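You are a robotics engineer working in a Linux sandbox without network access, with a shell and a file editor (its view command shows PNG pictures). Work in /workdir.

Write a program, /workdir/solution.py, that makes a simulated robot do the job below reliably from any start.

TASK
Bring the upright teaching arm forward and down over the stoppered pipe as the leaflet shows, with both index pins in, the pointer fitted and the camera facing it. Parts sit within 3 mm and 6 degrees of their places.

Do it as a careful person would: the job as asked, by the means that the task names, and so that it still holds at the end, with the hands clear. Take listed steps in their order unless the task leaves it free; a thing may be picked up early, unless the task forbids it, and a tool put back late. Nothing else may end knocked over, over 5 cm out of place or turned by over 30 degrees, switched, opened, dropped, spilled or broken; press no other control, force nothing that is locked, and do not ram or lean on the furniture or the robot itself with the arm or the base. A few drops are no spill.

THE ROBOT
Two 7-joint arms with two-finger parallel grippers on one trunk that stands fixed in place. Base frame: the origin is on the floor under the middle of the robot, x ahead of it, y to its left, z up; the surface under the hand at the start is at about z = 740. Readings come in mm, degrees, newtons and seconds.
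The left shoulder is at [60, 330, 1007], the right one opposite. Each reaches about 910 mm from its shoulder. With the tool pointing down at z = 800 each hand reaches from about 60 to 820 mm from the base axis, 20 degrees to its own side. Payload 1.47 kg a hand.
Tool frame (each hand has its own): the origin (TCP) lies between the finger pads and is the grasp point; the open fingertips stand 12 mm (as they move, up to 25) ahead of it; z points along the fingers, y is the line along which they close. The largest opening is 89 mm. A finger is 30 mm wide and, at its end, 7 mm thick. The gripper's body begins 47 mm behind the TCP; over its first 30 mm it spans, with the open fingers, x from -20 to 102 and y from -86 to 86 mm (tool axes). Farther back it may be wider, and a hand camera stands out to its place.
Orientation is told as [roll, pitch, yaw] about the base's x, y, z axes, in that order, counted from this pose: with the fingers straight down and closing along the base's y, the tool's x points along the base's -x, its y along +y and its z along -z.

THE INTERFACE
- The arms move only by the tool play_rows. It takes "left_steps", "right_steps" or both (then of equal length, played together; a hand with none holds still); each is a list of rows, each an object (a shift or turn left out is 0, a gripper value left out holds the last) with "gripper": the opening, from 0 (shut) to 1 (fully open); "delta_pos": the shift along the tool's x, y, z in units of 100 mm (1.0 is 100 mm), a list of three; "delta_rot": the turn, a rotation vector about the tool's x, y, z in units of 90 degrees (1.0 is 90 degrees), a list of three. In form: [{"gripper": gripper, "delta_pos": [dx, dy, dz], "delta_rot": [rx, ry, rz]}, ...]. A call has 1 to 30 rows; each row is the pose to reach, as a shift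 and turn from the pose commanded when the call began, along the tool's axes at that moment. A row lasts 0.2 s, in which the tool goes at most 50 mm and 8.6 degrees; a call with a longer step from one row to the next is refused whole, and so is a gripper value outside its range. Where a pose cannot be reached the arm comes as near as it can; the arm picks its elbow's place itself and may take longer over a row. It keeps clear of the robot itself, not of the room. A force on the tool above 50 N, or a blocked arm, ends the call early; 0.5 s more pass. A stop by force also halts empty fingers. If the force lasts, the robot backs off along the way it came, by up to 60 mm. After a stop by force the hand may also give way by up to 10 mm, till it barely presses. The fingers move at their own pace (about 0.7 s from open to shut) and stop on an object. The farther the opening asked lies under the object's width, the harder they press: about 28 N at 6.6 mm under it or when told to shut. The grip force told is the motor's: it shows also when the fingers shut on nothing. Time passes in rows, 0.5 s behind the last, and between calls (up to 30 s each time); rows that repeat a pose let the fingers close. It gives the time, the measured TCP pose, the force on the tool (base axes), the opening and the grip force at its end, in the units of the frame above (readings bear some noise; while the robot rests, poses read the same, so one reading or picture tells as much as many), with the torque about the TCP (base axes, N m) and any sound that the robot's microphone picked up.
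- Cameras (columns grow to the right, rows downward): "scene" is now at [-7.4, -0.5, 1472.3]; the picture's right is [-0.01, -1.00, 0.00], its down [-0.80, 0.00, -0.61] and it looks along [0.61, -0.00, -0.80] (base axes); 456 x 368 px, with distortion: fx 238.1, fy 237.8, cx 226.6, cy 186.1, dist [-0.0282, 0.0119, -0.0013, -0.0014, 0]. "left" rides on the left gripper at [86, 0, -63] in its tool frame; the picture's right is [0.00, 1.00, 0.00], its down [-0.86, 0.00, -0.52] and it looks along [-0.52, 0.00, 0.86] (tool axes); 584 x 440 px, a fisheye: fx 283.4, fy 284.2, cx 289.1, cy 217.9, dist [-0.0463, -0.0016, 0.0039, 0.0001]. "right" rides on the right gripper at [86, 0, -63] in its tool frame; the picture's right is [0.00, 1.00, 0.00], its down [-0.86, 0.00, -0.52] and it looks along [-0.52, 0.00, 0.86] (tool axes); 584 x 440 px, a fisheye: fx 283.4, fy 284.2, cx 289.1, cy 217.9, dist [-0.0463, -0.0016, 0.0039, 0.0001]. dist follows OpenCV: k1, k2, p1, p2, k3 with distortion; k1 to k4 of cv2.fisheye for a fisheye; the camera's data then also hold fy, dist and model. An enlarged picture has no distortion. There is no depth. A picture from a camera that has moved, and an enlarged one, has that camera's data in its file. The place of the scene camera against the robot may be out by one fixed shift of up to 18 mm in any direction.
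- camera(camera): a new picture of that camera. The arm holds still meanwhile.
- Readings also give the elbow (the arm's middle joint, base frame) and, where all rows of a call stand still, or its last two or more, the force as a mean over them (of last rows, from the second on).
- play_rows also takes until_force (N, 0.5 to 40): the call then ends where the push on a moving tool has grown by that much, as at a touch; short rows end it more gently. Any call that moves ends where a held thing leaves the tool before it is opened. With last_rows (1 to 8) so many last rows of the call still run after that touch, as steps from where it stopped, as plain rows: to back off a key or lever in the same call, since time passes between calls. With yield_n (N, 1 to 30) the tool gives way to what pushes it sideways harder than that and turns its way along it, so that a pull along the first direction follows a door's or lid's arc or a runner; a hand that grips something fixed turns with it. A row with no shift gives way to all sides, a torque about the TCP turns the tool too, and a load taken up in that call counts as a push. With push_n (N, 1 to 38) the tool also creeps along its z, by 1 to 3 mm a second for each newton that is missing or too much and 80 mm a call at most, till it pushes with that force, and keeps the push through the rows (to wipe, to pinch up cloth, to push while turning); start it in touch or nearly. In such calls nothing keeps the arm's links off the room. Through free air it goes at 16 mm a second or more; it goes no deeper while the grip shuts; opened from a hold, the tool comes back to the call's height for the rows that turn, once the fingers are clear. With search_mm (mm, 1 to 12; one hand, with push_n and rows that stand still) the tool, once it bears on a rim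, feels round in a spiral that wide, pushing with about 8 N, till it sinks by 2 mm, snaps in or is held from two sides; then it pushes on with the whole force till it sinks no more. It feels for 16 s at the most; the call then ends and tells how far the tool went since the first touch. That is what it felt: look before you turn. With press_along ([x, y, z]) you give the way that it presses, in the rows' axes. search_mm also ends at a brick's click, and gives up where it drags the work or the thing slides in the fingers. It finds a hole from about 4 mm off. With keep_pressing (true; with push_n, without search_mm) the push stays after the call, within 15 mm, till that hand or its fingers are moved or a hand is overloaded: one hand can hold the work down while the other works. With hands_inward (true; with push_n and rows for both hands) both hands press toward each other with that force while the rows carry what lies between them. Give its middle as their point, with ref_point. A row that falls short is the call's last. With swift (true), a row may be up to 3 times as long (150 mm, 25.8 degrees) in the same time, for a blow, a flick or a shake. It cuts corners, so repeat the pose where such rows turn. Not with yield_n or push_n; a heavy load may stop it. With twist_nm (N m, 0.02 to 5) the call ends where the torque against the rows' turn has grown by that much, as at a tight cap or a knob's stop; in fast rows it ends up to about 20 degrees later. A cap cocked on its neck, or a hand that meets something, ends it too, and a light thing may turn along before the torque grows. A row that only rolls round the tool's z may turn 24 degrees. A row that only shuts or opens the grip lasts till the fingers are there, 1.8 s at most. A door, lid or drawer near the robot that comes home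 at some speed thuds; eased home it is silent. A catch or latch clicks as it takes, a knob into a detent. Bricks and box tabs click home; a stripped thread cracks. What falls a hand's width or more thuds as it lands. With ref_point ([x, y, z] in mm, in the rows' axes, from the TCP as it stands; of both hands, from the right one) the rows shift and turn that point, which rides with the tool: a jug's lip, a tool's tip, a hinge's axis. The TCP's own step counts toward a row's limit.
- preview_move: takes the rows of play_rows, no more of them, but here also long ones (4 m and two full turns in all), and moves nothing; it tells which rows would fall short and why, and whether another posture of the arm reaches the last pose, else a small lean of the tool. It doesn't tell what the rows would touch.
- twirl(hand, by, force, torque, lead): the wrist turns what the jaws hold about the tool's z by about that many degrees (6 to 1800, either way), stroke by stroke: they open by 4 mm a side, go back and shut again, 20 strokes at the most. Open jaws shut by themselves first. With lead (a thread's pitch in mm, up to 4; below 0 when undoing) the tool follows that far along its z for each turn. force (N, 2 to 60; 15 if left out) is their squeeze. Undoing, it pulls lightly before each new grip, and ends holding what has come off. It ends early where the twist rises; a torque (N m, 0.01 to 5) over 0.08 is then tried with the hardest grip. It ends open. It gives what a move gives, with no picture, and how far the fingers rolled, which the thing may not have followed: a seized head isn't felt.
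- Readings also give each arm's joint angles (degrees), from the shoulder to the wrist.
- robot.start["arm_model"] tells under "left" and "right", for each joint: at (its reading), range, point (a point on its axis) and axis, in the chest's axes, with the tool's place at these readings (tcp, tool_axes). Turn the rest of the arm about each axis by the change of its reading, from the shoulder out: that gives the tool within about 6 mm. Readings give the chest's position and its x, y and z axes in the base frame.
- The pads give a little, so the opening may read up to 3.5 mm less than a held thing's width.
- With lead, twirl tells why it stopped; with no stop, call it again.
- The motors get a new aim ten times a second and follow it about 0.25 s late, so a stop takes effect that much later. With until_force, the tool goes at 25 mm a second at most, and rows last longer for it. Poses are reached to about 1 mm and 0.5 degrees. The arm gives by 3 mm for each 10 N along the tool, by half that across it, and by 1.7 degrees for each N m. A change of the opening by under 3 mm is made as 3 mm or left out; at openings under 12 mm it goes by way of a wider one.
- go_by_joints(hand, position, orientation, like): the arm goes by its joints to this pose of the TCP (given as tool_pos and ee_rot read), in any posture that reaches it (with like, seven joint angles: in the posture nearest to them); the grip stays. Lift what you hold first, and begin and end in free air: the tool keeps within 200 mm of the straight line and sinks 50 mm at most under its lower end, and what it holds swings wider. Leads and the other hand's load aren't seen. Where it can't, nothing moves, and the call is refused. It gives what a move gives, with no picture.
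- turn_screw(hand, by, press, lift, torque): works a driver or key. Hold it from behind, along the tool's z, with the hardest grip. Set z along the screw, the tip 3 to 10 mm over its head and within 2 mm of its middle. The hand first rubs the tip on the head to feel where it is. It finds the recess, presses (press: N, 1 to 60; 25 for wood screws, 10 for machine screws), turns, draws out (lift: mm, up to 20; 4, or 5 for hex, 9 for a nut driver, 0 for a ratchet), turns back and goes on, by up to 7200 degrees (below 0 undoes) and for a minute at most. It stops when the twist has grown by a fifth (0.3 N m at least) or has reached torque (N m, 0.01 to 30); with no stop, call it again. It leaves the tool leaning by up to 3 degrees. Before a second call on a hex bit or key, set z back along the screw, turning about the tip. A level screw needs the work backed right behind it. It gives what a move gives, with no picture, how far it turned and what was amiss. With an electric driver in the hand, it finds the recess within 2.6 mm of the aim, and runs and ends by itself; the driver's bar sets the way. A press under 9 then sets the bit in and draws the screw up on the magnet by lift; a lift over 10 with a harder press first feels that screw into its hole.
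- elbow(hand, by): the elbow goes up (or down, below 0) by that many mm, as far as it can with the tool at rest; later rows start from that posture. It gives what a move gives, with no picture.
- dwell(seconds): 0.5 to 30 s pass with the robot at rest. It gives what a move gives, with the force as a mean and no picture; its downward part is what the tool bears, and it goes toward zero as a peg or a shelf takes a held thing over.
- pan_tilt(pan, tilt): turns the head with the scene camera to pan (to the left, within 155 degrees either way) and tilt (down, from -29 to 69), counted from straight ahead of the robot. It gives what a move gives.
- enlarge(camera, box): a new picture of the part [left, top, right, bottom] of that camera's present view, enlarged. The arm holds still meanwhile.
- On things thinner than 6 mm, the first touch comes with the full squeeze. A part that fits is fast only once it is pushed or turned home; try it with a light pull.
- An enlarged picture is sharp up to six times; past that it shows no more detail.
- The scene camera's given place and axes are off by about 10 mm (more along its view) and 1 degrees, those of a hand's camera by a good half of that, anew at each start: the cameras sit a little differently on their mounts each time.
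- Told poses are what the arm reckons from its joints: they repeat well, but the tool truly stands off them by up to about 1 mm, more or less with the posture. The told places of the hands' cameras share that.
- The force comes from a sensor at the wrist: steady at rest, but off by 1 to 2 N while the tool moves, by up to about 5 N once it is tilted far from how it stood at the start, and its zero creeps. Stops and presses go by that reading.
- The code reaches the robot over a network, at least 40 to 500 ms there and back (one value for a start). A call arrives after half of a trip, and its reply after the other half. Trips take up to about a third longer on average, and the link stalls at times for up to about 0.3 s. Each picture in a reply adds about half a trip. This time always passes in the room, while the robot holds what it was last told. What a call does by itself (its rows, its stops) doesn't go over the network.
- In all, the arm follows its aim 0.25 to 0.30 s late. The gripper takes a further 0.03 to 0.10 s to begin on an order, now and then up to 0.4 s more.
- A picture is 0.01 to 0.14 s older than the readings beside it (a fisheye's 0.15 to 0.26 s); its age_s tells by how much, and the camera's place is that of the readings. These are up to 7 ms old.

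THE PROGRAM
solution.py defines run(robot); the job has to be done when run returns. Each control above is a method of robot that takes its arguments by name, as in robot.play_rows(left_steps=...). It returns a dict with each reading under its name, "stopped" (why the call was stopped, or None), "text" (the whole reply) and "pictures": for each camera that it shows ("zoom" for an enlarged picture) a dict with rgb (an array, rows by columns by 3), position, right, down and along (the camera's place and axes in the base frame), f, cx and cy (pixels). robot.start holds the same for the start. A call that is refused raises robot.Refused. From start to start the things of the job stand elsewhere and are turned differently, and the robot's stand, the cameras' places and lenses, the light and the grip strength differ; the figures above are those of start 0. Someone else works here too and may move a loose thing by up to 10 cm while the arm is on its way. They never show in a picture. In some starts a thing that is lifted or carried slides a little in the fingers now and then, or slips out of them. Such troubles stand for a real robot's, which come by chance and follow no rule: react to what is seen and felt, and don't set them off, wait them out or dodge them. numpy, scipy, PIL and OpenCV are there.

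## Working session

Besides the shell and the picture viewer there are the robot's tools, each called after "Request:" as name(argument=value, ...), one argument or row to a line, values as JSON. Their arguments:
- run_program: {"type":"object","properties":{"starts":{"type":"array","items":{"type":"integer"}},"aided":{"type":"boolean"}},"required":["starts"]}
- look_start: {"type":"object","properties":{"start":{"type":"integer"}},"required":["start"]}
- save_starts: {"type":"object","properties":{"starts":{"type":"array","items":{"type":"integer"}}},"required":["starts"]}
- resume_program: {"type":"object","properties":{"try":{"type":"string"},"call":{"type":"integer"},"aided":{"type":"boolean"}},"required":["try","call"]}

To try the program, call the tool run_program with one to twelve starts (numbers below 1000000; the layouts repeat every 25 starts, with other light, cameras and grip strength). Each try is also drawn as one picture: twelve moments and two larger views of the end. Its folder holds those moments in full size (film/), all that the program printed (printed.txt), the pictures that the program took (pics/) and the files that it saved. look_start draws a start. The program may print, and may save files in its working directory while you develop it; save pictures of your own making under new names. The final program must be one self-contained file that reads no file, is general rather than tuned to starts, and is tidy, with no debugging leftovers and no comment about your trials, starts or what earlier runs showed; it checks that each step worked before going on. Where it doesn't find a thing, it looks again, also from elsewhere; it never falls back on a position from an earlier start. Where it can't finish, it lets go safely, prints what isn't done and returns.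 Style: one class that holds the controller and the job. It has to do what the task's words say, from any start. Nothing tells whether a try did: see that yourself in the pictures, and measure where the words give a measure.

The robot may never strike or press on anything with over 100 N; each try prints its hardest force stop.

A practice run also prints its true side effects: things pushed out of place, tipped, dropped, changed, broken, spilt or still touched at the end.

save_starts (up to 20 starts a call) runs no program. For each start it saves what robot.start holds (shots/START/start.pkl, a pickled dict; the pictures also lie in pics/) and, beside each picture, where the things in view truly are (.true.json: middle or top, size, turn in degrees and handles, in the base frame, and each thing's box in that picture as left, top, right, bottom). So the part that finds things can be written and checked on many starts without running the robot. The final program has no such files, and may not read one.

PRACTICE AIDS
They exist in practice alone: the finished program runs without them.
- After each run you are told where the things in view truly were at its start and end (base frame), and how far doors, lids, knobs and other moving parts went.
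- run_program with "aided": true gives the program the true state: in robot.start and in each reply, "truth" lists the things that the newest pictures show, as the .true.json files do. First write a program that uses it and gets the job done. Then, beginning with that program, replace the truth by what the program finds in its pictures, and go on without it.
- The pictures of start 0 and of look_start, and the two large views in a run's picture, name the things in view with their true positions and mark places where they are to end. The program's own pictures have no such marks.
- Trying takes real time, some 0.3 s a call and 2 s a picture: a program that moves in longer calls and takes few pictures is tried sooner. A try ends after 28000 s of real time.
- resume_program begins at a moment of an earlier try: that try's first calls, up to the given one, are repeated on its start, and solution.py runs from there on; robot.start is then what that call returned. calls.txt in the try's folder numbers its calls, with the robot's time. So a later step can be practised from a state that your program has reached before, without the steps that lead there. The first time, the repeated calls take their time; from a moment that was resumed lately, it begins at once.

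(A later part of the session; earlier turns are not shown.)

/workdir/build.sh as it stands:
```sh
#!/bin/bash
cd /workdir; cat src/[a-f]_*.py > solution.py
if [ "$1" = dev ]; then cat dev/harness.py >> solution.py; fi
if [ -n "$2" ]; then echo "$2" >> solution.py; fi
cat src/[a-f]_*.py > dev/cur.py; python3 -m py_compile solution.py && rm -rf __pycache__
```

```bash
cd /workdir && cat src/d_motion.py
```

```text
class TeachingArmJob:
    """Drives both arms through the leaflet's steps. A step that goes wrong raises RuntimeError."""

    def __init__(self, robot):
        self.robot = robot
        self.troubles = (RuntimeError, robot.Refused)
        self.state = dict(robot.start)
        self.chest = pose(self.state['chest position'], np.transpose(self.state['chest axes']))
        self.aim = {hand: self.tool(hand) for hand in HANDS}  # the poses last commanded
        self.lens = {hand: robot.start['pictures'][hand] for hand in HANDS}
        self.told_eye = {hand: inv(self.tool(hand)) @ told_pose(self.lens[hand]) for hand in HANDS}
        self.eye = dict(self.told_eye)  # each hand's camera in its tool's frame, as calibrated
        self.kit, self.angles, self.lead = None, np.zeros(3), np.zeros(3)
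        self.leaflet_place, self.leaflet, self.holder = None, [], []
        self.loose = []  # (score, kind, place) of the parts lying about
        self.fitted = {}  # the parts in their seats, by name, with their poses against these
        self.hand = self.name = self.kind = self.held = None  # the hand at work, what it holds and how

    # -------------------------------------------------------------------------------- moving

    def call(self, control, **arguments):
        reply = getattr(self.robot, control)(**arguments)
        self.state.update(reply)
        return reply

    def tool(self, hand):
        roll, pitch, yaw = self.state[hand + '_ee_rot']
        return pose(self.state[hand + '_tool_pos'],
                    turn(Z, yaw) @ turn(Y, pitch) @ turn(X, roll) @ DOWN)

    def joints(self, hand):
        return np.array(self.state[hand + '_joint angles'], float)

    def opening(self):
        return self.state[self.hand + '_opening']

    def drive(self, path, opening=None, **options):
        """Plays poses as rows of the working hand. Tells why it was stopped, or None."""
        hand = self.hand
        for first in range(0, len(path), 21):
            goals, rows = path[first:first + 21], []
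            for goal in goals:
                change = inv(self.aim[hand]) @ goal
                spin = Rotation.from_matrix(change[:3, :3]).as_rotvec(degrees=True)
                rows.append(dict(delta_pos=(change[:3, 3] / 100).tolist(), delta_rot=(spin / 90).tolist()))
                if opening is not None:
                    rows[-1]['gripper'] = min(opening / WIDEST, 1.0)
            stopped = self.call('play_rows', **{hand + '_steps': rows}, **options)['stopped']
            self.aim[hand], tool = goals[-1], self.tool(hand)
            distance, angle = apart(goals[-1], tool)
            if stopped or distance > 4 or angle > 2.5 or 'push_n' in options:
                nearest = min(goals, key=lambda goal: sum(apart(goal, tool)))
                self.aim[hand] = pose(tool[:3, 3], nearest[:3, :3]) if apart(nearest, tool)[1] < 1 else tool
                self.check_grip()
                return stopped or 'the arm fell short'
            self.check_grip()
        return None

    def slide(self, goal, step=15.0, **options):
        """Goes straight to a pose. Tells why it was stopped, or None."""
        return self.drive(sweep(self.aim[self.hand], goal, step) + [goal], **options)

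    def shift(self, way, step=15.0, **options):
        return self.slide(pose(way) @ self.aim[self.hand], step, **options)

    def set_fingers(self, opening):
        self.call('play_rows', **{self.hand + '_steps': [dict(gripper=min(opening / WIDEST, 1.0))]})

    def close_on(self, width):
        """Shuts the fingers gently, and tells whether they hold something this wide."""
        self.set_fingers(width + 5)
        self.set_fingers(0)
        return abs(self.opening() - width + 0.5) < 3.5

    def check_grip(self):
        if self.held is not None and self.opening() < 12:
            self.held = None
            raise RuntimeError(f'the {self.kind} slipped out of the fingers')

    def go_by_joints(self, goal, like):
        orientation = Rotation.from_matrix(goal[:3, :3] @ DOWN).as_euler('xyz', degrees=True)
        stopped = self.call('go_by_joints', hand=self.hand, position=goal[:3, 3].tolist(),
                            orientation=orientation.tolist(), like=[float(a) for a in like])['stopped']
        self.aim[self.hand] = self.tool(self.hand) if stopped else goal
        self.check_grip()
        if stopped:
            raise RuntimeError(f'the {self.hand} hand did not arrive: {stopped}')

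    def travel(self, route, opening=None):
        """Takes the working hand along a route, and then sets its fingers."""
        hand, (goal, corners, _) = self.hand, route
        postures = np.vstack([np.linspace(a, b, int(abs((b - a) * LEVERS).max() / 500) + 2)[1:]
                              for a, b in zip(corners, corners[1:])])
        for tool, posture in zip([*self.chain(hand, postures)[0][:-1], goal], postures):
            self.go_by_joints(tool, posture)
        if opening is not None and abs(opening - self.opening()) > 1.5:
            self.set_fingers(opening)

    def park(self):
        """Takes the working hand aside."""
        hand, points = self.hand, self.hull(self.opening(), self.kind, self.held)
        route = self.route(hand, self.joints(hand), [PARKED[hand]], points, self.obstacles(hand))
        if route is None:
            raise RuntimeError(f'there is no clear way out for the {hand} hand')
        self.travel(route)

    def use(self, hand):
        if self.hand not in (None, hand):
            self.park()
        self.hand = hand

    # ------------------------------------------------------------------------------ planning

    def chain(self, hand, postures):
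        """For rows of joint angles: the tool's pose, a point on each joint's axis, and that axis."""
        model = self.state['arm_model'][hand]
        frames, points, lines = np.tile(self.chest, (len(postures), 1, 1)), [], []
        axes, origin = frames[:, :3, :3], frames[:, :3, 3]
        for point, axis, angles in zip(model['point'], model['axis'], (postures - model['at']).T):
            points.append(origin + axes @ point)
            lines.append(axes @ axis)
            axes[:] = axes @ Rotation.from_rotvec(np.outer(angles, axis), degrees=True).as_matrix()
            origin[:] = points[-1] - axes @ point
        tools = frames @ pose(model['tcp'], np.transpose(model['tool_axes']))
        return tools, np.stack(points, 1), np.stack(lines, 1)

    def solve(self, hand, postures, goal, rounds, locked=()):
        """Takes rows of joint angles to a pose of the tool by least steps, as the robot does.

        Gives them, and which of them got there.
        """
        for _ in range(rounds):
            tools, points, lines = self.chain(hand, postures)
            slopes = np.dstack([np.cross(lines, tools[:, None, :3, 3] - points) / 300, lines])
            slopes[:, locked] = 0
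            spins = Rotation.from_matrix(goal[:3, :3] @ tools[:, :3, :3].swapaxes(1, 2)).as_rotvec()
            misses = np.c_[(goal - tools)[:, :3, 3] / 300, spins]
            steps = np.degrees(slopes @ np.linalg.solve(
                slopes.swapaxes(1, 2) @ slopes + 1e-4 * np.eye(6), misses[..., None]))[..., 0]
            postures = postures + steps * 30 / np.maximum(abs(steps).max(1, keepdims=True), 30)
        return postures, norm(misses, axis=1) < 0.01

    def links(self, hand, postures):
        """For rows of joint angles: the tool's pose, and points along the middle of forearm and wrist."""
        tools, points, _ = self.chain(hand, postures)
        forearm = np.linspace(points[:, 3], points[:, 5], 8, axis=1)
        wrist = tools[:, None, :3, 3] - tools[:, None, :3, 2] * [[195], [260]]
        return tools, np.hstack([forearm, wrist])

    def shoulder(self, hand):
        return apply(self.chest, self.state['arm_model'][hand]['point'][0])

    def spare(self, hand, tool):
        """How much of the arm's length is to spare with the tool at this pose."""
        x, y, z = apply(inv(tool), self.shoulder(hand))
        return ARM_LENGTH - np.hypot(np.hypot(x, y) - WRIST_ASIDE, z + WRIST_BEHIND)

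    def postures(self, hand, goals, bodies):
        """The postures at the first goal from which the tool can go straight on through the others.

        Each comes with its cost and with the posture at the last goal.
        """
        if any(self.spare(hand, goal) < 0 for goal in goals):
            return []
        seeds = [(30 - elbow, 25, elbow, 100, wrist, 60, roll) for elbow, wrist, roll
                 in product(range(-55, 40, 15), (-100, 0, 100), (-120, 0, 120))]
        first, there = self.solve(hand, np.array(seeds, float), goals[0], 14, [2])
        first = (first[there] + 180) % 360 - 180
        first = first[((first > JOINT_LIMITS[0]) & (first < JOINT_LIMITS[1])).all(1)]
        if not len(first):
            return []
        stages, good = [first[np.unique(first[:, 2:5:2].round(-1), axis=0, return_index=True)[1]]], True
        for goal in (t for a, b in zip(goals, goals[1:]) for t in sweep(a, b)):
            stage, there = self.solve(hand, stages[-1], goal, 3)
            good &= there & (abs(stage - stages[-1]).max(1) < 20)
            stages.append(stage)
        options = []
        for way in np.stack(stages, 1)[np.broadcast_to(good, len(stages[0]))]:
            margins = np.minimum(way - JOINT_LIMITS[0], JOINT_LIMITS[1] - way).min(0)
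            room = clearance(self.links(hand, way)[1], bodies, 90)
            if margins.min() > 0 and room > LINK_RADIUS + 5:
                cost = np.maximum(25 - margins, 0).sum() + abs(way[0, 2] + 10) / 3 - 2 * room
                options.append((cost, way[0], way[-1]))
        return options

    def scenery(self, angles=None, but=()):
        """Shapes of the kit with what is fitted to it, and of the leaflet."""
        angles = self.angles if angles is None else angles
        return kit_shapes(self.kit, angles) + self.leaflet + self.fitted_shapes(self.kit, angles, but)

    def fitted_shapes(self, kit, angles, but=()):
        return [(corners, None) for name, off in self.fitted.items() if name not in but
                for corners, _ in moved(seat_of(name, kit, angles) @ off, PARTS[SEATS[name][0]]['shapes'])]

    def obstacles(self, hand, but=None, angles=None):
        """All that a hand has to keep clear of, but for a loose part's place or a fitted part's name."""
        shapes = self.scenery(angles, [but] if isinstance(but, str) else ()) + self.holder + moved(self.kit, FURNITURE) + HEAD_MAST
        for _, kind, place in self.loose:
            if place is not but:
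                shapes += moved(place, PARTS[kind]['shapes'])
        other = PARKED[HANDS[hand == 'left']]
        return solids(shapes + moved(other, [(box((-60, 150), (-90, 90), (-320, 20)), None)]))

    @staticmethod
    def hull(opening, kind=None, held=None):
        """Points on a hand and on what it holds."""
        points = [hand_points(int(opening), 22)]
        if held is not None:
            points += [apply(held, skin(box(*zip(corners.min(0), corners.max(0))), 16))
                       for corners, _ in PARTS[kind]['shapes']]
        return np.vstack(points)

    @staticmethod
    def leeway(poses, opening, bodies):
        """The room that a hand has at these poses; the pads, being known best, count 6 mm more."""
        points = hand_points(int(opening), 6)
        pads, rest = (clearance(np.array([apply(t, part) for t in poses]), bodies, 16)
                      for part in (points[points[:, 2] > 5], points[points[:, 2] <= 5]))
        return min(pads + 6, rest) if pads > 1 else 0

    def exits(self, hand, posture):
        """Ways from a posture out into free air, each a list of postures."""
        start = self.chain(hand, posture[None])[0][0]
        x, y, z = apply(inv(self.kit), start[:3, 3])
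        high, front, side = max(z + 20, 150), min(x - 20, -190), max(y, 220) if y > -60 else min(y, -400)
        inward = unit((self.shoulder(hand) - start[:3, 3]) * (1, 1, 0))
        low, top = np.minimum(JOINT_LIMITS[0], posture) - 3, np.maximum(JOINT_LIMITS[1], posture) + 3
        ways = [[posture]]
        for places in ([(x, y, high)], [(front, y, z)], [(x, y, high), (front, y, high)],
                       [(x, y, high + 110)], [(x, y, high + 110), (front, y, high + 110)],
                       [(x, side, high)], [(x, side, high), (front, side, high)], [(x, y, high) + 120 * inward]):
            way = [posture]
            for place in apply(self.kit, places):
                goal = pose(place, start[:3, :3])
                goal = pose(inward * 1.2 * max(5 - self.spare(hand, goal), 0)) @ goal
                (station,), (there,) = self.solve(hand, way[-1][None], goal, 5)
                if there and (station > low).all() and (station < top).all():
                    way.append(station)
            if len(way) > len(places):
                ways.append(way)
        return ways

    def route(self, hand, joints, goals, points, bodies):
        """A clear way from a posture to the first goal, from which the tool can go on through the others.

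        Gives that goal, the postures on the way to it and the posture at the last goal; or None.
        """
        options = self.postures(hand, goals, bodies)
        options.sort(key=lambda option: option[0] + length([joints, option[1]]) / 40)
        (start,), arm = self.links(hand, joints[None])
        ends = [(t[:3, 3], clearance(apply(t, points), bodies) - 2) for t in (start, goals[0])]
        arm_room = clearance(arm, bodies, 80) - 2

        def clear(corners, wanted):
            postures = np.vstack([np.linspace(a, b, int(length([a, b]) / 16) + 2)
                                  for a, b in zip(corners, corners[1:] or corners)])
            tools, links = self.links(hand, postures)
            clouds = points @ tools[:, :3, :3].swapaxes(1, 2) + tools[:, None, :3, 3]
            needs = np.min([np.where(norm(tools[:, :3, 3] - end, axis=1) < 70, min(room, wanted), wanted)
                            for end, room in ends], 0)
            away = np.min([norm((tools[:, :3, 3] - end)[:, :2], axis=1) for end, _ in ends], 0) > 90
            return (clouds[away, :, 2].min(initial=np.inf) > TABLE + 5 * wanted
                    and clearance(links, bodies, 80) > min(LINK_RADIUS + wanted / 4, arm_room)
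                    and all(clearance(clouds[needs == need], bodies, need) >= need for need in set(needs) if need > 0))

        starts = self.exits(hand, joints) if options else []
        for wanted in (20, 9):
            outs = [way for way in starts if clear(way, wanted)]
            for _, first, last in options[:3]:
                ins = [way[::-1] for way in self.exits(hand, first) if clear(way, wanted)]
                for out, hub, back in sorted(product(outs, ([], [EASY_JOINTS]), ins),
                                             key=lambda ways: length(sum(ways, [])))[:60]:
                    if clear(out[-1:] + hub + back[:1], wanted):
                        return goals[0], out + hub + back, last
        return None
```

```bash
cd /workdir && cat src/e_seeing.py; cat dev/harness.py; cat dev/show.py
```

```text
    # -------------------------------------------------------------------------------- seeing

    def develop(self, camera, shot):
        """A picture with its camera's pose and the fingers that block its view."""
        picture = dict(shot, camera=camera, soft=cv2.GaussianBlur(shot['rgb'].astype(np.float32), (0, 0), 0.6))
        if camera == 'scene':
            return dict(picture, eye=told_pose(shot), fingers=[])
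        tool = self.tool(camera)
        return dict(picture, tool=tool, eye=tool @ self.eye[camera],
                    fingers=solids(moved(tool, hand_shapes(self.state[camera + '_opening']))))

    def snap(self):
        return self.develop(self.hand, self.call('camera', camera=self.hand)['pictures'][self.hand])

    def zoom(self, *spots):
        """Enlarged pictures of those spots, each a point and a size, that are in the hand's view."""
        hand, pictures = self.hand, []
        lens, eye = self.lens[hand], self.tool(hand) @ self.eye[hand]
        for point, size in spots:
            centre = project(lens, point, eye)
            if in_view(lens, centre)[0]:
                half = np.clip(size / 2 * lens['f'] / norm(point - eye[:3, 3]), 45, 130)
                frame = np.clip([centre[0] - half, centre[0] + half], 0, lens['rgb'].shape[1::-1])
                reply = self.call('enlarge', camera=hand, box=frame.astype(int).ravel().tolist())
                pictures.append(self.develop(hand, reply['pictures']['zoom']))
        return pictures

    def look_from(self, target, heading, slant, distance):
        """Points the hand's camera at a spot of the kit's frame. Tells whether it could."""
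        hand = self.hand
        axes = turn(Z, heading) @ turn(Y, 31 - slant) @ DOWN
        eye = pose(axes=axes) @ self.eye[hand]
        spot, view = apply(self.kit, target), pose(-eye[:3, 2] * distance - eye[:3, 3], axes)
        hinge = unit(np.cross(Z, self.shoulder(hand) - spot))
        points, bodies = self.hull(WIDEST), self.obstacles(hand)
        for lean in (0, 8, 16):
            goal = pose(spot, turn(hinge, lean) @ self.kit[:3, :3]) @ view
            route = (clearance(apply(goal, points), bodies) > 20
                     and self.route(hand, self.joints(hand), [goal], points, bodies))
            if route:
                self.travel(route, WIDEST)
                return True
        return False

    def spot_kit(self, picture):
        """The kit's pose as one picture shows it, or None.

        The fit starts from the blue socket and the red turntable, and from where the kit is thought to be.
        """
        masks, best = colour_masks(picture), (0.4, None)
        guesses = [] if self.kit is None else [self.kit @ pose((0, y, 0)) for y in (0, -10, 10)]
        sockets, turntables = (
            [on_level(picture, centre, TABLE + height)[0, :2] for centre, area, _ in blobs(masks[colour])]
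            for colour, height in (('blue', 23), ('red', 38)))
        for socket, rim in product(sockets, turntables):
            line = socket - rim - 28 * unit(rim - picture['eye'][:2, 3])
            yaw = np.degrees(np.arctan2(line[1], line[0]) - np.arctan2(SOCKET[1], SOCKET[0]))
            if abs(norm(line) - norm(SOCKET)) < 25 and abs(yaw) < 45:
                guesses.append(pose((*socket, TABLE), turn(Z, yaw)) @ pose((-SOCKET[0], -SOCKET[1], 0)))
        for guess in guesses:
            x, hits, marks = fit_outlines([picture], lambda x: kit_shapes(guess @ nudge(x), self.angles),
                                          (10, 10, 10, 0.7, 0.7, 4), (12, 8, 5, 3, 2))
            best = max(best, (hits.sum() / (marks.sum() + 50), guess @ nudge(x)), key=lambda b: b[0])
        return best[1]

    def find_kit(self):
        """Finds the kit roughly, and then the leaflet behind it, with the head's camera."""
        for pan, tilt in ((0, 50), (15, 45), (-15, 45), (40, 50), (-40, 50), (0, 62)):
            self.call('pan_tilt', pan=pan, tilt=tilt)
            reply = self.call('enlarge', camera='scene', box=[130, 90, 330, 270])
            picture = self.develop('scene', reply['pictures']['zoom'])
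            seen = self.spot_kit(picture)
            if seen is not None:
                self.kit = levelled(seen)
                return self.find_leaflet(picture, seen)
        raise RuntimeError('the teaching arm was not found')

    def find_leaflet(self, picture, kit):
        """Places the leaflet where its lower edge best parts the mat from what is not mat."""
        sheet = box((0,), np.linspace(-204, 204, 13), (0,))
        marks = np.vstack([sheet + (4, 0, 9), sheet + (14, 0, 26), sheet - (8, 0, 0),
                           box((5, 15, 25), (-232, -220, 220, 232), (0,))])
        signs = np.where(marks[:, 2] > 0, -1, 1)
        mat, best = colour_masks(picture)['mat'] * 2.0 - 1, (0, None)
        for yaw, x, y in product(range(-15, 16, 3), range(80, 260, 5), range(-330, 60, 12)):
            place = pose((x, y, 0), turn(Z, yaw))
            pixels = project(picture, apply(kit @ place, marks))
            seen = in_view(picture, pixels)
            columns, rows = pixels[seen].round().astype(int).T
            best = max(best, (signs[seen] @ mat[rows, columns], place), key=lambda b: b[0])
        self.leaflet_place = best[1] if best[0] > 20 else pose((125, -160, 0))
        self.leaflet = moved(self.kit @ self.leaflet_place, LEAFLET)

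    def calibrate(self):
        """Fits the kit's pose and both hand cameras' mounts to pictures from several sides."""
        ring, disc, pictures = (20, -190, 15), (-22, 0, 85), []
        views = {'right': [((0, -150, 40), 0, 45, 400), ((0, -60, 110), 0, 80, 330), (disc, 0, 75, 200),
                           (ring, -70, 31, 165), ((0, -170, 20), -180, 15, 270), (ring, -250, 31, 165),
                           ((0, -150, 40), -270, 45, 330)],
                 'left': [((0, -70, 60), 5, 45, 400), ((0, -60, 110), 15, 75, 330), (disc, 15, 50, 200),
                          (ring, 70, 31, 165), ((0, -170, 12), 170, 15, 260), (ring, 250, 31, 165),
                          ((0, -20, 50), 275, 40, 370)]}
        for hand in views:
            self.use(hand)
            for view in views[hand]:
                if not self.look_from(*view):
                    continue
                if view[0] in (ring, disc):
                    pictures += self.zoom((apply(self.kit, view[0]), 150))
                    continue
                picture = self.snap()
                seen = self.spot_kit(picture)
                if seen is not None:
                    pictures.append(dict(picture, seen=seen))
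                    self.reconcile(pictures)
            if sum(picture['camera'] == hand and 'seen' in picture for picture in pictures) < 2:
                raise RuntimeError(f'the {hand} hand did not get a good look at the teaching arm')
        if self.reconcile(pictures, (5, 3, 2, 1.5, 1)) < 0.5:
            raise RuntimeError('the pictures do not agree on where the teaching arm is')
        self.survey(*(dict(p, eye=p['tool'] @ self.eye[p['camera']]) for p in pictures))

    def centring(self, hand, pictures):
        """The sideways shift of a hand's camera that puts the TCP midway between the open pads."""
        def pads(x):
            pad = box((-14.5 - x[4], 14.5 + x[4]), (45.3 + x[3], 53.3 + x[3]), (-26, 12))
            return [(pad * (1, side, 1), 'dark') for side in (1, -1)]

        views = [dict(p, fingers=[]) for p in pictures if p['camera'] == hand and 'seen' in p]
        x, _, _ = fit_outlines(views, pads, (3, 2, 3, 1, 0.5), (4, 2.5, 1.5, 0.8),
                               lambda x, _: pose(x[:3]) @ self.eye[hand])
        return (self.eye[hand] @ inv(self.told_eye[hand]))[1, 3] + x[1]

    def reconcile(self, pictures, reaches=()):
        """Finds the kit's pose and the mounts that explain where each picture shows the kit.

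        With reaches it goes on to the pictures' edges, allowing for the arm's own small error in
        each, and gives the share of the kit's outlines that lies on them.
        """
        guess, pictures = levelled(self.kit), [dict(p, slot=18 + 3 * k) for k, p in enumerate(pictures)]
        spread = np.r_[(20, 20, 1, 0, 0, 5) + (4, 4, 4, 0.5, 0.5, 0.5) * 2, np.full(3 * len(pictures), 0.4)]
        landmarks = np.vstack([box((-60, 60), (-220, 40), (PLATE,)), [(0, 0, 100)]])

        def mount_of(x, hand):
            return nudge(x[6 + 6 * HANDS.index(hand):]) @ self.told_eye[hand]

        def eye_of(x, picture):
            return pose(x[picture['slot']:][:3]) @ picture['tool'] @ mount_of(x, picture['camera'])

        def misses(scaled):
            x = scaled * spread
            return np.concatenate([scaled] + [
                (project(p, apply(guess @ nudge(x), landmarks), eye_of(x, p))
                 - project(p, apply(p['seen'], landmarks))).ravel() for p in pictures if 'seen' in p])

        x = least_squares(misses, np.zeros(len(spread)), loss='soft_l1', f_scale=2, ftol=1e-4).x * spread
        if reaches:
            x[[7, 13]], spread[[7, 13]] = [self.centring(hand, pictures) for hand in HANDS], 0
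        x, hits, marks = fit_outlines(pictures, lambda x: kit_shapes(guess @ nudge(x), self.angles),
                                      spread, reaches, eye_of, x)
        self.kit, self.eye = guess @ nudge(x), {hand: mount_of(x, hand) for hand in HANDS}
        self.leaflet = moved(self.kit @ self.leaflet_place, LEAFLET)
        return hits.sum() / (marks.sum() + 1)

    def open_view(self, picture, height):
        """Which pixels show this height over the bench with nothing known in the way."""
        rows, columns = picture['rgb'].shape[:2]
        grid = np.dstack(np.meshgrid(np.arange(2, columns, 4), np.arange(2, rows, 4)))
        pixels = grid.reshape(-1, 2)
        points = on_level(picture, pixels, self.kit[2, 3] + height)
        free = in_view(picture, pixels) & within(apply(inv(self.kit), points), BENCH)
        for body in solids(self.scenery()) + picture['fingers']:
            free[free] = ~hidden(picture['eye'][:3, 3], points[free], body, 2, 0)
        free = free.reshape(grid.shape[:2]).astype(np.uint8)
        return cv2.resize(free, (columns, rows), interpolation=cv2.INTER_NEAREST) > 0

    def guesses(self, picture, kind, centre):
        """The odds and the poses in which a part might rest with its body at this pixel."""
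        for pitch, roll, odds in PARTS[kind]['rests']:
            rest = resting(kind, pitch, roll)
            floor, height = self.kit[2, 3], middle_of(kind, rest)[2]
            if within(apply(inv(self.kit), on_level(picture, centre, floor + PLATE + height)[0]), ON_PLATE):
                if (kind, pitch) == ('pointer', 0):
                    continue
                floor += PLATE
            x, y, _ = on_level(picture, centre, floor + height)[0]
            for yaw in range(0, 360, 360 if pitch % 180 == 0 and kind != 'camera' else 15):
                yield odds, pose((x, y, floor), turn(Z, yaw)) @ rest

    def detect(self, picture):
        """(score, kind, place) of the loose parts that a picture shows."""
        masks, found = colour_masks(picture), []
        low, high = self.open_view(picture, 15), self.open_view(picture, 85)
        origin = picture['eye'][:3, 3]
        width = max(3, round(4.5 * picture['f'] / (origin[2] - self.kit[2, 3])))
        brush = cv2.getStructuringElement(cv2.MORPH_ELLIPSE, (width | 1, width | 1))
        for mask, kinds, valid in ((masks['dark'] | masks['cyan'], ('pipe', 'camera'), low),
                                   (masks['lime'], ('stopper',), low), (masks['yellow'], ('pin',), low),
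                                   (masks['red'], ('pointer',), high)):
            mask = cv2.morphologyEx((mask & valid).astype(np.uint8), cv2.MORPH_CLOSE, brush)
            for centre, area, patch in blobs(cv2.morphologyEx(mask, cv2.MORPH_OPEN, brush)):
                size = norm(on_level(picture, centre, self.kit[2, 3] + 15) - origin) / picture['f']
                if 150 < area * size ** 2 < 3500:
                    found.append(max(((odds * likeness(picture, PARTS[kind]['shapes'], place, patch, valid), kind, place)
                                      for kind in kinds for odds, place in self.guesses(picture, kind, centre)),
                                     key=lambda guess: guess[0]))
        bodies = solids(self.scenery())
        return [(score, kind, place) for score, kind, place in found if score > 0.45
                and within(apply(inv(self.kit), place[:3, 3]), BENCH) and clearance(middle_of(kind, place), bodies) > 4]

    def survey(self, *pictures):
        """Brings the list of loose parts, and the pointer's holder, up to date with pictures."""
        self.loose = [old for old in self.loose if not self.refuted(pictures, *old[1:])]
        for picture in pictures:
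            for score, kind, place in self.detect(picture):
                middle = middle_of(kind, place)
                score -= norm(middle - picture['eye'][:3, 3]) / 4000
                same = [old for old in self.loose if norm(middle_of(*old[1:]) - middle) < 20]
                if all(score > old[0] for old in same) and not self.refuted(pictures, kind, place):
                    self.forget(middle)
                    self.loose.append((score, kind, place))
                    if kind == 'pointer' and place[2, 2] > 0.9:
                        self.find_holder(picture, place)

    def refuted(self, pictures, kind, place):
        """Whether some picture shows the bare mat where this part's body would be."""
        points = middle_of(kind, place) + box((-4, 0, 4), (-4, 0, 4), (0,))
        for picture in pictures:
            pixels = project(picture, points)
            if in_view(picture, pixels).all() and not any(
                    hidden(picture['eye'][:3, 3], points, body, 3).any()
                    for body in solids(self.scenery()) + picture['fingers']):
                columns, rows = pixels.round().astype(int).T
                if colour_masks(picture)['mat'][rows, columns].all():
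                    return True
        return False

    def forget(self, middle):
        self.loose = [old for old in self.loose if norm(middle_of(*old[1:]) - middle) >= 20]

    def find_holder(self, picture, pointer):
        """Turns the holder about the pointer that stands in it till its top shows least of the mat."""
        top, mat = box((-18, 0, 18), range(-15, 86, 10), (28,)), colour_masks(picture)['mat']

        def bare(place):
            pixels = project(picture, apply(place, top))
            seen = in_view(picture, pixels)
            columns, rows = pixels[seen].round().astype(int).T
            return mat[rows, columns].sum() + 0.5 * (~seen).sum()

        places = [pose((*pointer[:2, 3], self.kit[2, 3]), turn(Z, yaw)) for yaw in range(0, 360, 4)]
        self.holder = moved(min(places, key=bare), HOLDER)

    def refine(self, pictures, things=(), kit_spread=(0,) * 9, reaches=(5, 3, 1.5, 0.8), but=()):
        """Fits the kit and some things, each (kind, place, frame, spread in that frame), to pictures.

        Gives the kit's pose, its angles, the things' places and, for each thing, then for the kit's
        base and its links, the share of its outline that lies on edges.
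        """
        def unpack(x):
            return self.kit @ nudge(x), self.angles + x[6:9], [
                frame @ nudge(x[9 + 6 * k:]) @ inv(frame) @ place
                for k, (_, place, frame, _) in enumerate(things)]

        def build(x):
            kit, angles, places = unpack(x)
            shapes = [shape for thing, place in zip(things, places)
                      for shape in moved(place, PARTS[thing[0]]['shapes'])]
            shapes += [(corners, colour if any(kit_spread) else None) for corners, colour in kit_shapes(kit, angles)]
            return shapes + self.fitted_shapes(kit, angles, but)

        x, hits, marks = fit_outlines(pictures, build, np.concatenate([kit_spread, *(t[3] for t in things)]), reaches)
        groups = [PARTS[thing[0]]['shapes'] for thing in things] + [BASE] + LINKS
        starts = np.cumsum([0] + [len(shapes) for shapes in groups[:-1]])
        return *unpack(x), np.add.reduceat(hits, starts) / (np.add.reduceat(marks, starts) + 5)



# ======================= dev harness (not part of the final program) =======================
import pickle, time, traceback, sys
np.set_printoptions(precision=1, suppress=True, linewidth=200)
LOG = open('log.txt', 'w')
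def log(*a): print(*a, file=LOG, flush=True)
_print = print
def print(*a, **k):
    _print(*a, **k)
    if 'file' not in k: _print('>>>', *a, file=LOG, flush=True)
def six(t): return np.r_[t[:3, 3], Rotation.from_matrix(t[:3, :3]).as_rotvec(degrees=True)]
def rpy(t): return Rotation.from_matrix(t[:3, :3] @ DOWN).as_euler('xyz', degrees=True)
def slim(p): return {k: v for k, v in p.items() if k not in ('soft', 'masks')}
import warnings; warnings.filterwarnings('ignore', message='Gimbal')
class Dev(TeachingArmJob):
    n = 0; pics = []; fits = []; truth = {}; states = {}
    def call(self, control, **a):
        try: r = super().call(control, **a); self.n += 1
        except self.robot.Refused as e: log('  REFUSED', control, str(a)[:200], e); self.n += 1; raise
        if r.get('truth'): self.truth = r['truth']
        h = self.hand
        if control in ('play_rows', 'go_by_joints') and h:
            rows = a.get(h + '_steps', [])
            extra = [l for l in r['text'].split('\n') if l and not l.startswith(('t:', 'left_', 'right_', 'chest', 'head', 'stop', 'truth')) and 'joints allow' not in l]
            log('  #%d t%.0f' % (self.n, r['t']), control[:2], h[0], len(rows), {k: v for k, v in a.items() if k in ('until_force', 'push_n')} or '',
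                self.tool(h)[:3, 3], rpy(self.tool(h)).round(), 'F', np.array(r[h + '_force']), 'op', r[h + '_opening'],
                'J', self.joints(h).round().astype(int).tolist(), ('dJ%.0f' % abs(self.joints(h) - a['like']).max() if 'like' in a else ''), (r['stopped'] or '')[:150], ' '.join(extra)[:200])
        return r
    def develop(self, camera, shot):
        p = super().develop(camera, shot); p['n'] = self.n; p['truth'] = self.truth
        if camera != 'scene': p['tool'] = self.tool(camera); p['opening'] = self.state[camera + '_opening']
        self.pics.append(p); return p
    def tr(self, word):
        return [(t['centre'], t.get('yaw'), t.get('tilt')) for t in self.truth if word in t['name']]
    def tang(self): return [t['now'] for w in JOINTS for t in self.truth if t['name'].endswith(w) and 'now' in t]
    def refine(self, pictures, things=(), kit_spread=(0,) * 9, reaches=(5, 3, 1.5, 0.8), but=()):
        out = super().refine(pictures, things, kit_spread, reaches, but)
        who = sys._getframe(1).f_code.co_name
        self.fits.append(dict(who=who, pics=[p['n'] for p in pictures], things=things, kit_spread=kit_spread, reaches=reaches, but=but, out=out, kit=self.kit, angles=self.angles, fitted=dict(self.fitted)))
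        log('  fit%d' % (len(self.fits) - 1), who, [p['n'] for p in pictures], *([t[0], six(inv(t[2]) @ p @ inv(t[1]) @ t[2])] for t, p in zip(things, out[2])),
            *(('kit', six(inv(self.kit) @ out[0])[:3], out[1]) if any(kit_spread) else ()), 'share', np.array(out[3]) * 100,
            *(('TRUE', self.tang()) if who == 'measure' else ()))
        return out
    def calibrate(self):
        log('rough kit', six(self.kit), 'leaflet', six(self.leaflet_place))
        super().calibrate()
        with np.printoptions(precision=2): log('kit', six(self.kit), 'mounts', *(six(self.eye[h] @ inv(self.told_eye[h])) for h in HANDS))
        for s, k, p in self.loose: log('  loose %.2f' % s, k, middle_of(k, p), p[:3, 2])
    def examine(self, kind, place):
        r = super().examine(kind, place)
        log('  examine', kind, None if r is None else (apply(r, (0, 0, max(c[:, 2].max() for c, _ in PARTS[kind]['shapes']) / 2)), r[:3, 2], r[:3, 1]), 'TRUE', self.tr(kind if kind != 'pipe' else 'practice'))
        return r
    def inspect(self, name):
        r = super().inspect(name); log('  inspect', name, None if r is None else (misfit(SEATS[name][0], self.fitted[name]), self.fitted[name][:2, 2] * 57.3), 'TRUE', self.tr(SEATS[name][0] if name != 'pipe' else 'practice'), self.tang()); return r
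    def plan_pick(self, name, place):
        t0 = time.time(); r = super().plan_pick(name, place); log('  pick', name, r and r[:3], '%.1fs' % (time.time() - t0)); return r
    def persist(self, step, *a):
        log('STEP', step.__name__, *a, 'call', self.n)
        self.states[self.n] = pickle.loads(pickle.dumps({k: v for k, v in self.__dict__.items() if k not in ('robot', 'troubles', 'state', 'lens', 'steps')}))
        self.states[self.n]['state'] = {k: v for k, v in self.state.items() if k not in ('pictures', 'text')}
        return super().persist(step, *a)
RESUME = None
def make(robot):
    if not RESUME: return Dev(robot)
    import glob
    d = pickle.load(open(glob.glob('/workdir/runs/%s*/dev.pkl' % RESUME[0])[0], 'rb')); st = d['states'][RESUME[1]]
    job = Dev.__new__(Dev); job.__dict__.update(st); job.robot = robot; job.troubles = (RuntimeError, robot.Refused)
    job.fitted = job.fitted if isinstance(job.fitted, dict) else {n: pose() for n in job.fitted}
    job.state.update(robot.start); job.lens = d.get('lens') or {h: next(p for n, p in d['pics'].items() if p['camera'] == h and p.get('model') == 'fisheye') for h in HANDS}
    job.n = RESUME[1]; k = sorted(d['states']).index(RESUME[1]) + d.get('first', 0) if len(RESUME) < 3 else RESUME[2]
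    job.first = k; steps = job.steps()[k:]; job.steps = lambda: steps
    return job
def run(robot):
    job = make(robot); t0 = time.time()
    try:
        job.work()
    except Exception:
        log(traceback.format_exc()); _print(traceback.format_exc()[-900:])
    finally:
        _print('real %.0fs, robot %.0fs, %d calls' % (time.time() - t0, job.state['t'], job.n))
        pickle.dump(dict(pics={p['n']: slim(p) for p in job.pics}, fits=job.fits, states=job.states, eye=job.eye, told_eye=job.told_eye, kit=job.kit, first=getattr(job, 'first', 0), lens={h: slim(p) for h, p in job.lens.items()}), open('dev.pkl', 'wb'))
# usage: show.py run fitindex... (fN) or picture numbers (pN); writes m.png
import sys,pickle,glob
exec(open('/workdir/dev/cur.py').read())
np.set_printoptions(precision=2,suppress=True,linewidth=200)
def load(run):
    d=pickle.load(open(glob.glob(f'/workdir/runs/{run}*/dev.pkl')[0],'rb'))
    for p in d['pics'].values():p['soft']=cv2.GaussianBlur(p['rgb'].astype(np.float32),(0,0),.6)
    return d
def tile(f,ims,cols):
    h=max(i.shape[0] for i in ims);w=max(i.shape[1] for i in ims);M=np.zeros((-(-len(ims)//cols)*h,min(cols,len(ims))*w,3),np.uint8)
    for k,i in enumerate(ims):M[k//cols*h:k//cols*h+i.shape[0],k%cols*w:k%cols*w+i.shape[1]]=i
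    cv2.imwrite(f,M[...,::-1])
def overlay(p,shapes,label='',sc=1):
    im=cv2.resize(p['rgb'],None,fx=sc,fy=sc,interpolation=cv2.INTER_AREA if sc<1 else cv2.INTER_CUBIC)
    if shapes:
        m=outline(p,p['eye'],shapes,[solid(c) for c,_ in shapes])
        if len(m['size']):
            e,f=find_edges(p,m,shapes,.8);ok=f&(norm(e-m['pixel'],axis=1)*m['size']<np.maximum(.5,.8*m['size']))
            for u,g in zip(m['pixel'],ok):cv2.circle(im,tuple(((u+.5)*sc-.5).round().astype(int).tolist()),1,(0,255,0) if g else(255,0,255),-1)
    im=np.ascontiguousarray(im if p['camera']=='scene' else im[::-1,::-1]);cv2.putText(im,label,(3,13),0,.5,(255,255,0));return im
def job_for(d,kit=None,angles=None,fitted=()):
    j=TeachingArmJob.__new__(TeachingArmJob);j.kit=d['kit'] if kit is None else kit;j.angles=np.zeros(3) if angles is None else angles;j.fitted=fitted if isinstance(fitted,dict) else {n:pose() for n in fitted};j.leaflet=[];j.holder=[];j.loose=[]
    for s in d['states'].values():j.leaflet=s['leaflet'] or j.leaflet
    return j
def fit_shapes(d,F,out=None):
    kit,angles,places,_=out or F['out'];j=job_for(d,fitted=F['fitted'])
    return [s for t,pl in zip(F['things'],places) for s in moved(pl,PARTS[t[0]]['shapes'])]+[(c,col if any(F['kit_spread']) else None) for c,col in kit_shapes(kit,angles)]+j.fitted_shapes(kit,angles,F['but'])
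if __name__=='__main__':
    ims=[];sc=.75;cols=4
    for a in sys.argv[1:]:
        if a[0]=='s':sc=float(a[1:])
        elif a[0]=='c':cols=int(a[1:])
        elif a[0]=='f':
            F=d['fits'][int(a[1:])]
            ims+=[overlay(d['pics'][n],fit_shapes(d,F),f'{run} {a} {F["who"]} p{n}',sc) for n in F['pics']]
        elif a[0]=='k':ims.append(overlay(d['pics'][int(a[1:])],kit_shapes(d['kit'],np.zeros(3))+[(c,'plain') for c,_ in job_for(d).leaflet],a,sc))
        elif a[0]=='p':ims.append(overlay(d['pics'][int(a[1:])],[],f'{run} {a}',sc))
        else:run=a;d=load(a)
    tile('/workdir/m.png',ims,cols)
```

```bash
cd /workdir; ls runs | tail -8; ls runs/022*/ runs/022*/pics | head -60
```

```text
015_start1
016_start1
017_start1
018_start1
019_start2
020_start9
021_start9
022_start9
runs/022_start9/:
calls.txt
dev.pkl
film
film.png
log.txt
pics
printed.txt
solution.py

runs/022_start9/pics:
198_zoom.json
198_zoom.png
199_zoom.json
199_zoom.png
203_zoom.json
203_zoom.png
206_zoom.json
206_zoom.png
214_zoom.json
214_zoom.png
216_zoom.json
216_zoom.png
224_zoom.json
224_zoom.png
229_zoom.json
229_zoom.png
235_zoom.json
235_zoom.png
237_zoom.json
237_zoom.png
243_zoom.json
243_zoom.png
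245_zoom.json
245_zoom.png
252_zoom.json
252_zoom.png
254_zoom.json
254_zoom.png
261_zoom.json
261_zoom.png
263_zoom.json
263_zoom.png
269_zoom.json
269_zoom.png
271_zoom.json
271_zoom.png
278_zoom.json
278_zoom.png
280_zoom.json
280_zoom.png
```

```bash
cd /workdir && export OMP_NUM_THREADS=1 && ./build.sh dev && python3 dev/show.py 022 s.8 c3 f11 f12 f13 f15 f17 f18 && sed -n 1,75p runs/022*/log.txt | cut -c1-190 | grep -v "^  fit" | sed -n 18,60p
```

```text
  #178 t292 go l 0  [554.3 -34.5 914.6] [-10.   0.  -0.] F [-0.5  0.5 -0.4] op 18.9 J [28, 26, 6, 92, 7, 56, -150] dJ2  
  #180 t294 pl l 3  [564.7 -34.9 915.5] [-10.   0.   0.] F [-0.9  0.8 -0.3] op 18.9 J [28, 28, 6, 90, 6, 57, -150]   
  #182 t296 pl l 2  [567.7 -34.7 915.6] [-10.   1.   0.] F [-0.2  0.1 -0.2] op 18.9 J [28, 29, 6, 88, 6, 58, -150]   
  #183 t297 pl l 5  [573.9 -34.9 915.4] [-10.   1.   0.] F [-0.8  0.5  0. ] op 18.9 J [28, 30, 6, 86, 6, 59, -150]   
  #184 t300 pl l 12 {'until_force': 14} [589.9 -34.6 915.8] [-10.   1.   0.] F [-0.4  0.4 -0.1] op 18.9 J [27, 33, 6, 82, 6, 61, -150]   
  #185 t302 pl l 1  [589.7 -34.6 915.7] [-10.   1.   0.] F [-0.5  0.5  0. ] op 27.5 J [27, 33, 6, 82, 6, 61, -150]   
  #186 t303 pl l 4  [569.  -35.  915.4] [-10.   1.   0.] F [-0.5  0.2  0. ] op 27.5 J [28, 29, 7, 88, 6, 58, -150]   
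  #187 t304 pl l 3  [539.3 -34.5 915.8] [-10.   1.   0.] F [-0.4  0.7  0.1] op 27.5 J [28, 24, 8, 95, 6, 56, -148]   
  inspect elbow pin (array([ 1.3, -2.5, 16.5]), array([ 0.9, -3. ])) TRUE [([619.0, -39.0, 894.0], -90.0, 95), ([600.0, 41.0, 845.0], -90.0, 92)] [40.1, 69.7, 70.4]
  #189 t307 go l 0  [544.   49.9 919.2] [  4. -46.  33.] F [-0.7  0.5 -0.3] op 27.5 J [47, 18, -1, 110, -55, 60, -67] dJ1  
  #190 t310 go l 0  [ 534.6  -45.1 1018.2] [-90. -40.  90.] F [0.1 0.4 0. ] op 27.5 J [63, 13, -8, 125, -116, 66, 14] dJ3  
  #191 t311 go l 0  [535.  -45.  888.4] [-90. -40.  90.] F [-0.2  0.6  0. ] op 27.5 J [65, 31, -9, 123, -119, 73, 30] dJ1  
  #192 t312 pl l 1  [534.8 -44.8 888.1] [-90. -40.  90.] F [-0.4  0.6 -0.1] op 35.5 J [65, 31, -9, 123, -119, 73, 30]   
  inspect elbow pin (array([ 1.7, -3. , 15.2]), array([ 2., -5.])) TRUE [([619.0, -39.0, 894.0], -90.0, 95), ([600.0, 41.0, 845.0], -90.0, 92)] [40.1, 69.7, 70.4]
  #194 t314 pl l 2  [540.  -43.8 890. ] [-90. -40.  90.] F [0.  0.2 0.3] op 35.5 J [64, 31, -9, 123, -119, 72, 30]   
  #195 t317 pl l 13 {'until_force': 6} [585.3 -43.5 890.3] [-90. -40.  90.] F [-0.3  0.4 -0.1] op 35.5 J [61, 34, -11, 116, -123, 68, 29]   
  #196 t318 pl l 1  [585.2 -43.6 890.2] [-90. -40.  90.] F [-0.3  0.3  0. ] op 22.4 J [61, 34, -11, 116, -123, 68, 29]   
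  #197 t319 pl l 1  [585.2 -43.6 890.2] [-90. -40.  90.] F [-0.3  0.3 -0.1] op 18.9 J [61, 34, -11, 116, -123, 68, 29]   
  #199 t321 pl l 2  [584.8 -43.5 890.5] [-90. -40.  90.] F [-0.5 -1.5 -1.5] op 18.9 J [60, 34, -11, 117, -123, 68, 29]   
  #201 t322 pl l 2  [584.9 -43.1 891.7] [-89. -40.  89.] F [-0.5 -0.4 -0.8] op 18.9 J [60, 34, -11, 117, -123, 67, 29]   
  #202 t323 pl l 2  [584.9 -43.1 891.7] [-89. -40.  89.] F [ 0.1  0.  -0.5] op 18.9 J [60, 34, -11, 117, -123, 67, 29]   
  #203 t326 pl l 11 {'until_force': 14} [587.  -43.7 890.8] [-88. -40.  89.] F [-0.8 -0.9  0. ] op 18.4 J [60, 34, -10, 116, -123, 66, 28]  stopped in row 9 (left hand): the force on the too
  #204 t328 pl l 9  [549.4 -43.  891.9] [-89. -40.  89.] F [-0.1  0.6  0. ] op 18.4 J [63, 31, -9, 122, -121, 70, 29]   
>>> Trying again: the elbow pin did not go in.
  #205 t330 go l 0  [549.8 -44.1 894.4] [-89. -29.  89.] F [-0.3  0.4 -0.5] op 18.4 J [62, 30, -8, 122, -121, 71, 40] dJ2  
  #207 t331 pl l 4  [561.5 -44.9 890.6] [-92. -29.  94.] F [-0.1  0.2  0. ] op 18.4 J [62, 34, -8, 118, -117, 74, 38]   
  #209 t333 pl l 2  [563.6 -44.9 890.4] [-92. -29.  94.] F [0.1 0.5 0. ] op 18.4 J [62, 35, -8, 117, -118, 73, 38]   
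  #210 t334 pl l 5  [570.4 -44.8 890.7] [-92. -29.  94.] F [-0.1  0.4 -0.4] op 18.4 J [61, 35, -8, 116, -118, 73, 38]   
  #211 t339 pl l 21 {'until_force': 14} [588.5 -46.1 889.4] [-91. -29.  94.] F [-0.9 -0.3 -0.6] op 18.4 J [60, 37, -8, 113, -119, 71, 37]  stopped in row 19 (left hand): the force on the too
  #212 t341 pl l 9  [551.4 -44.9 891.1] [-91. -29.  94.] F [-0.4  0.7  0. ] op 17.9 J [62, 34, -7, 119, -116, 74, 38]   
>>> Trying again: the elbow pin did not go in.
  #213 t343 go l 0  [551.1 -45.5 892.4] [-91. -20.  93.] F [0.  0.1 0.1] op 17.9 J [64, 33, -9, 119, -116, 73, 47] dJ1  
  #215 t344 pl l 3  [560.9 -46.7 890. ] [-91. -20.  94.] F [-0.5  0.4 -0.1] op 17.9 J [63, 35, -9, 117, -115, 72, 47]   
```

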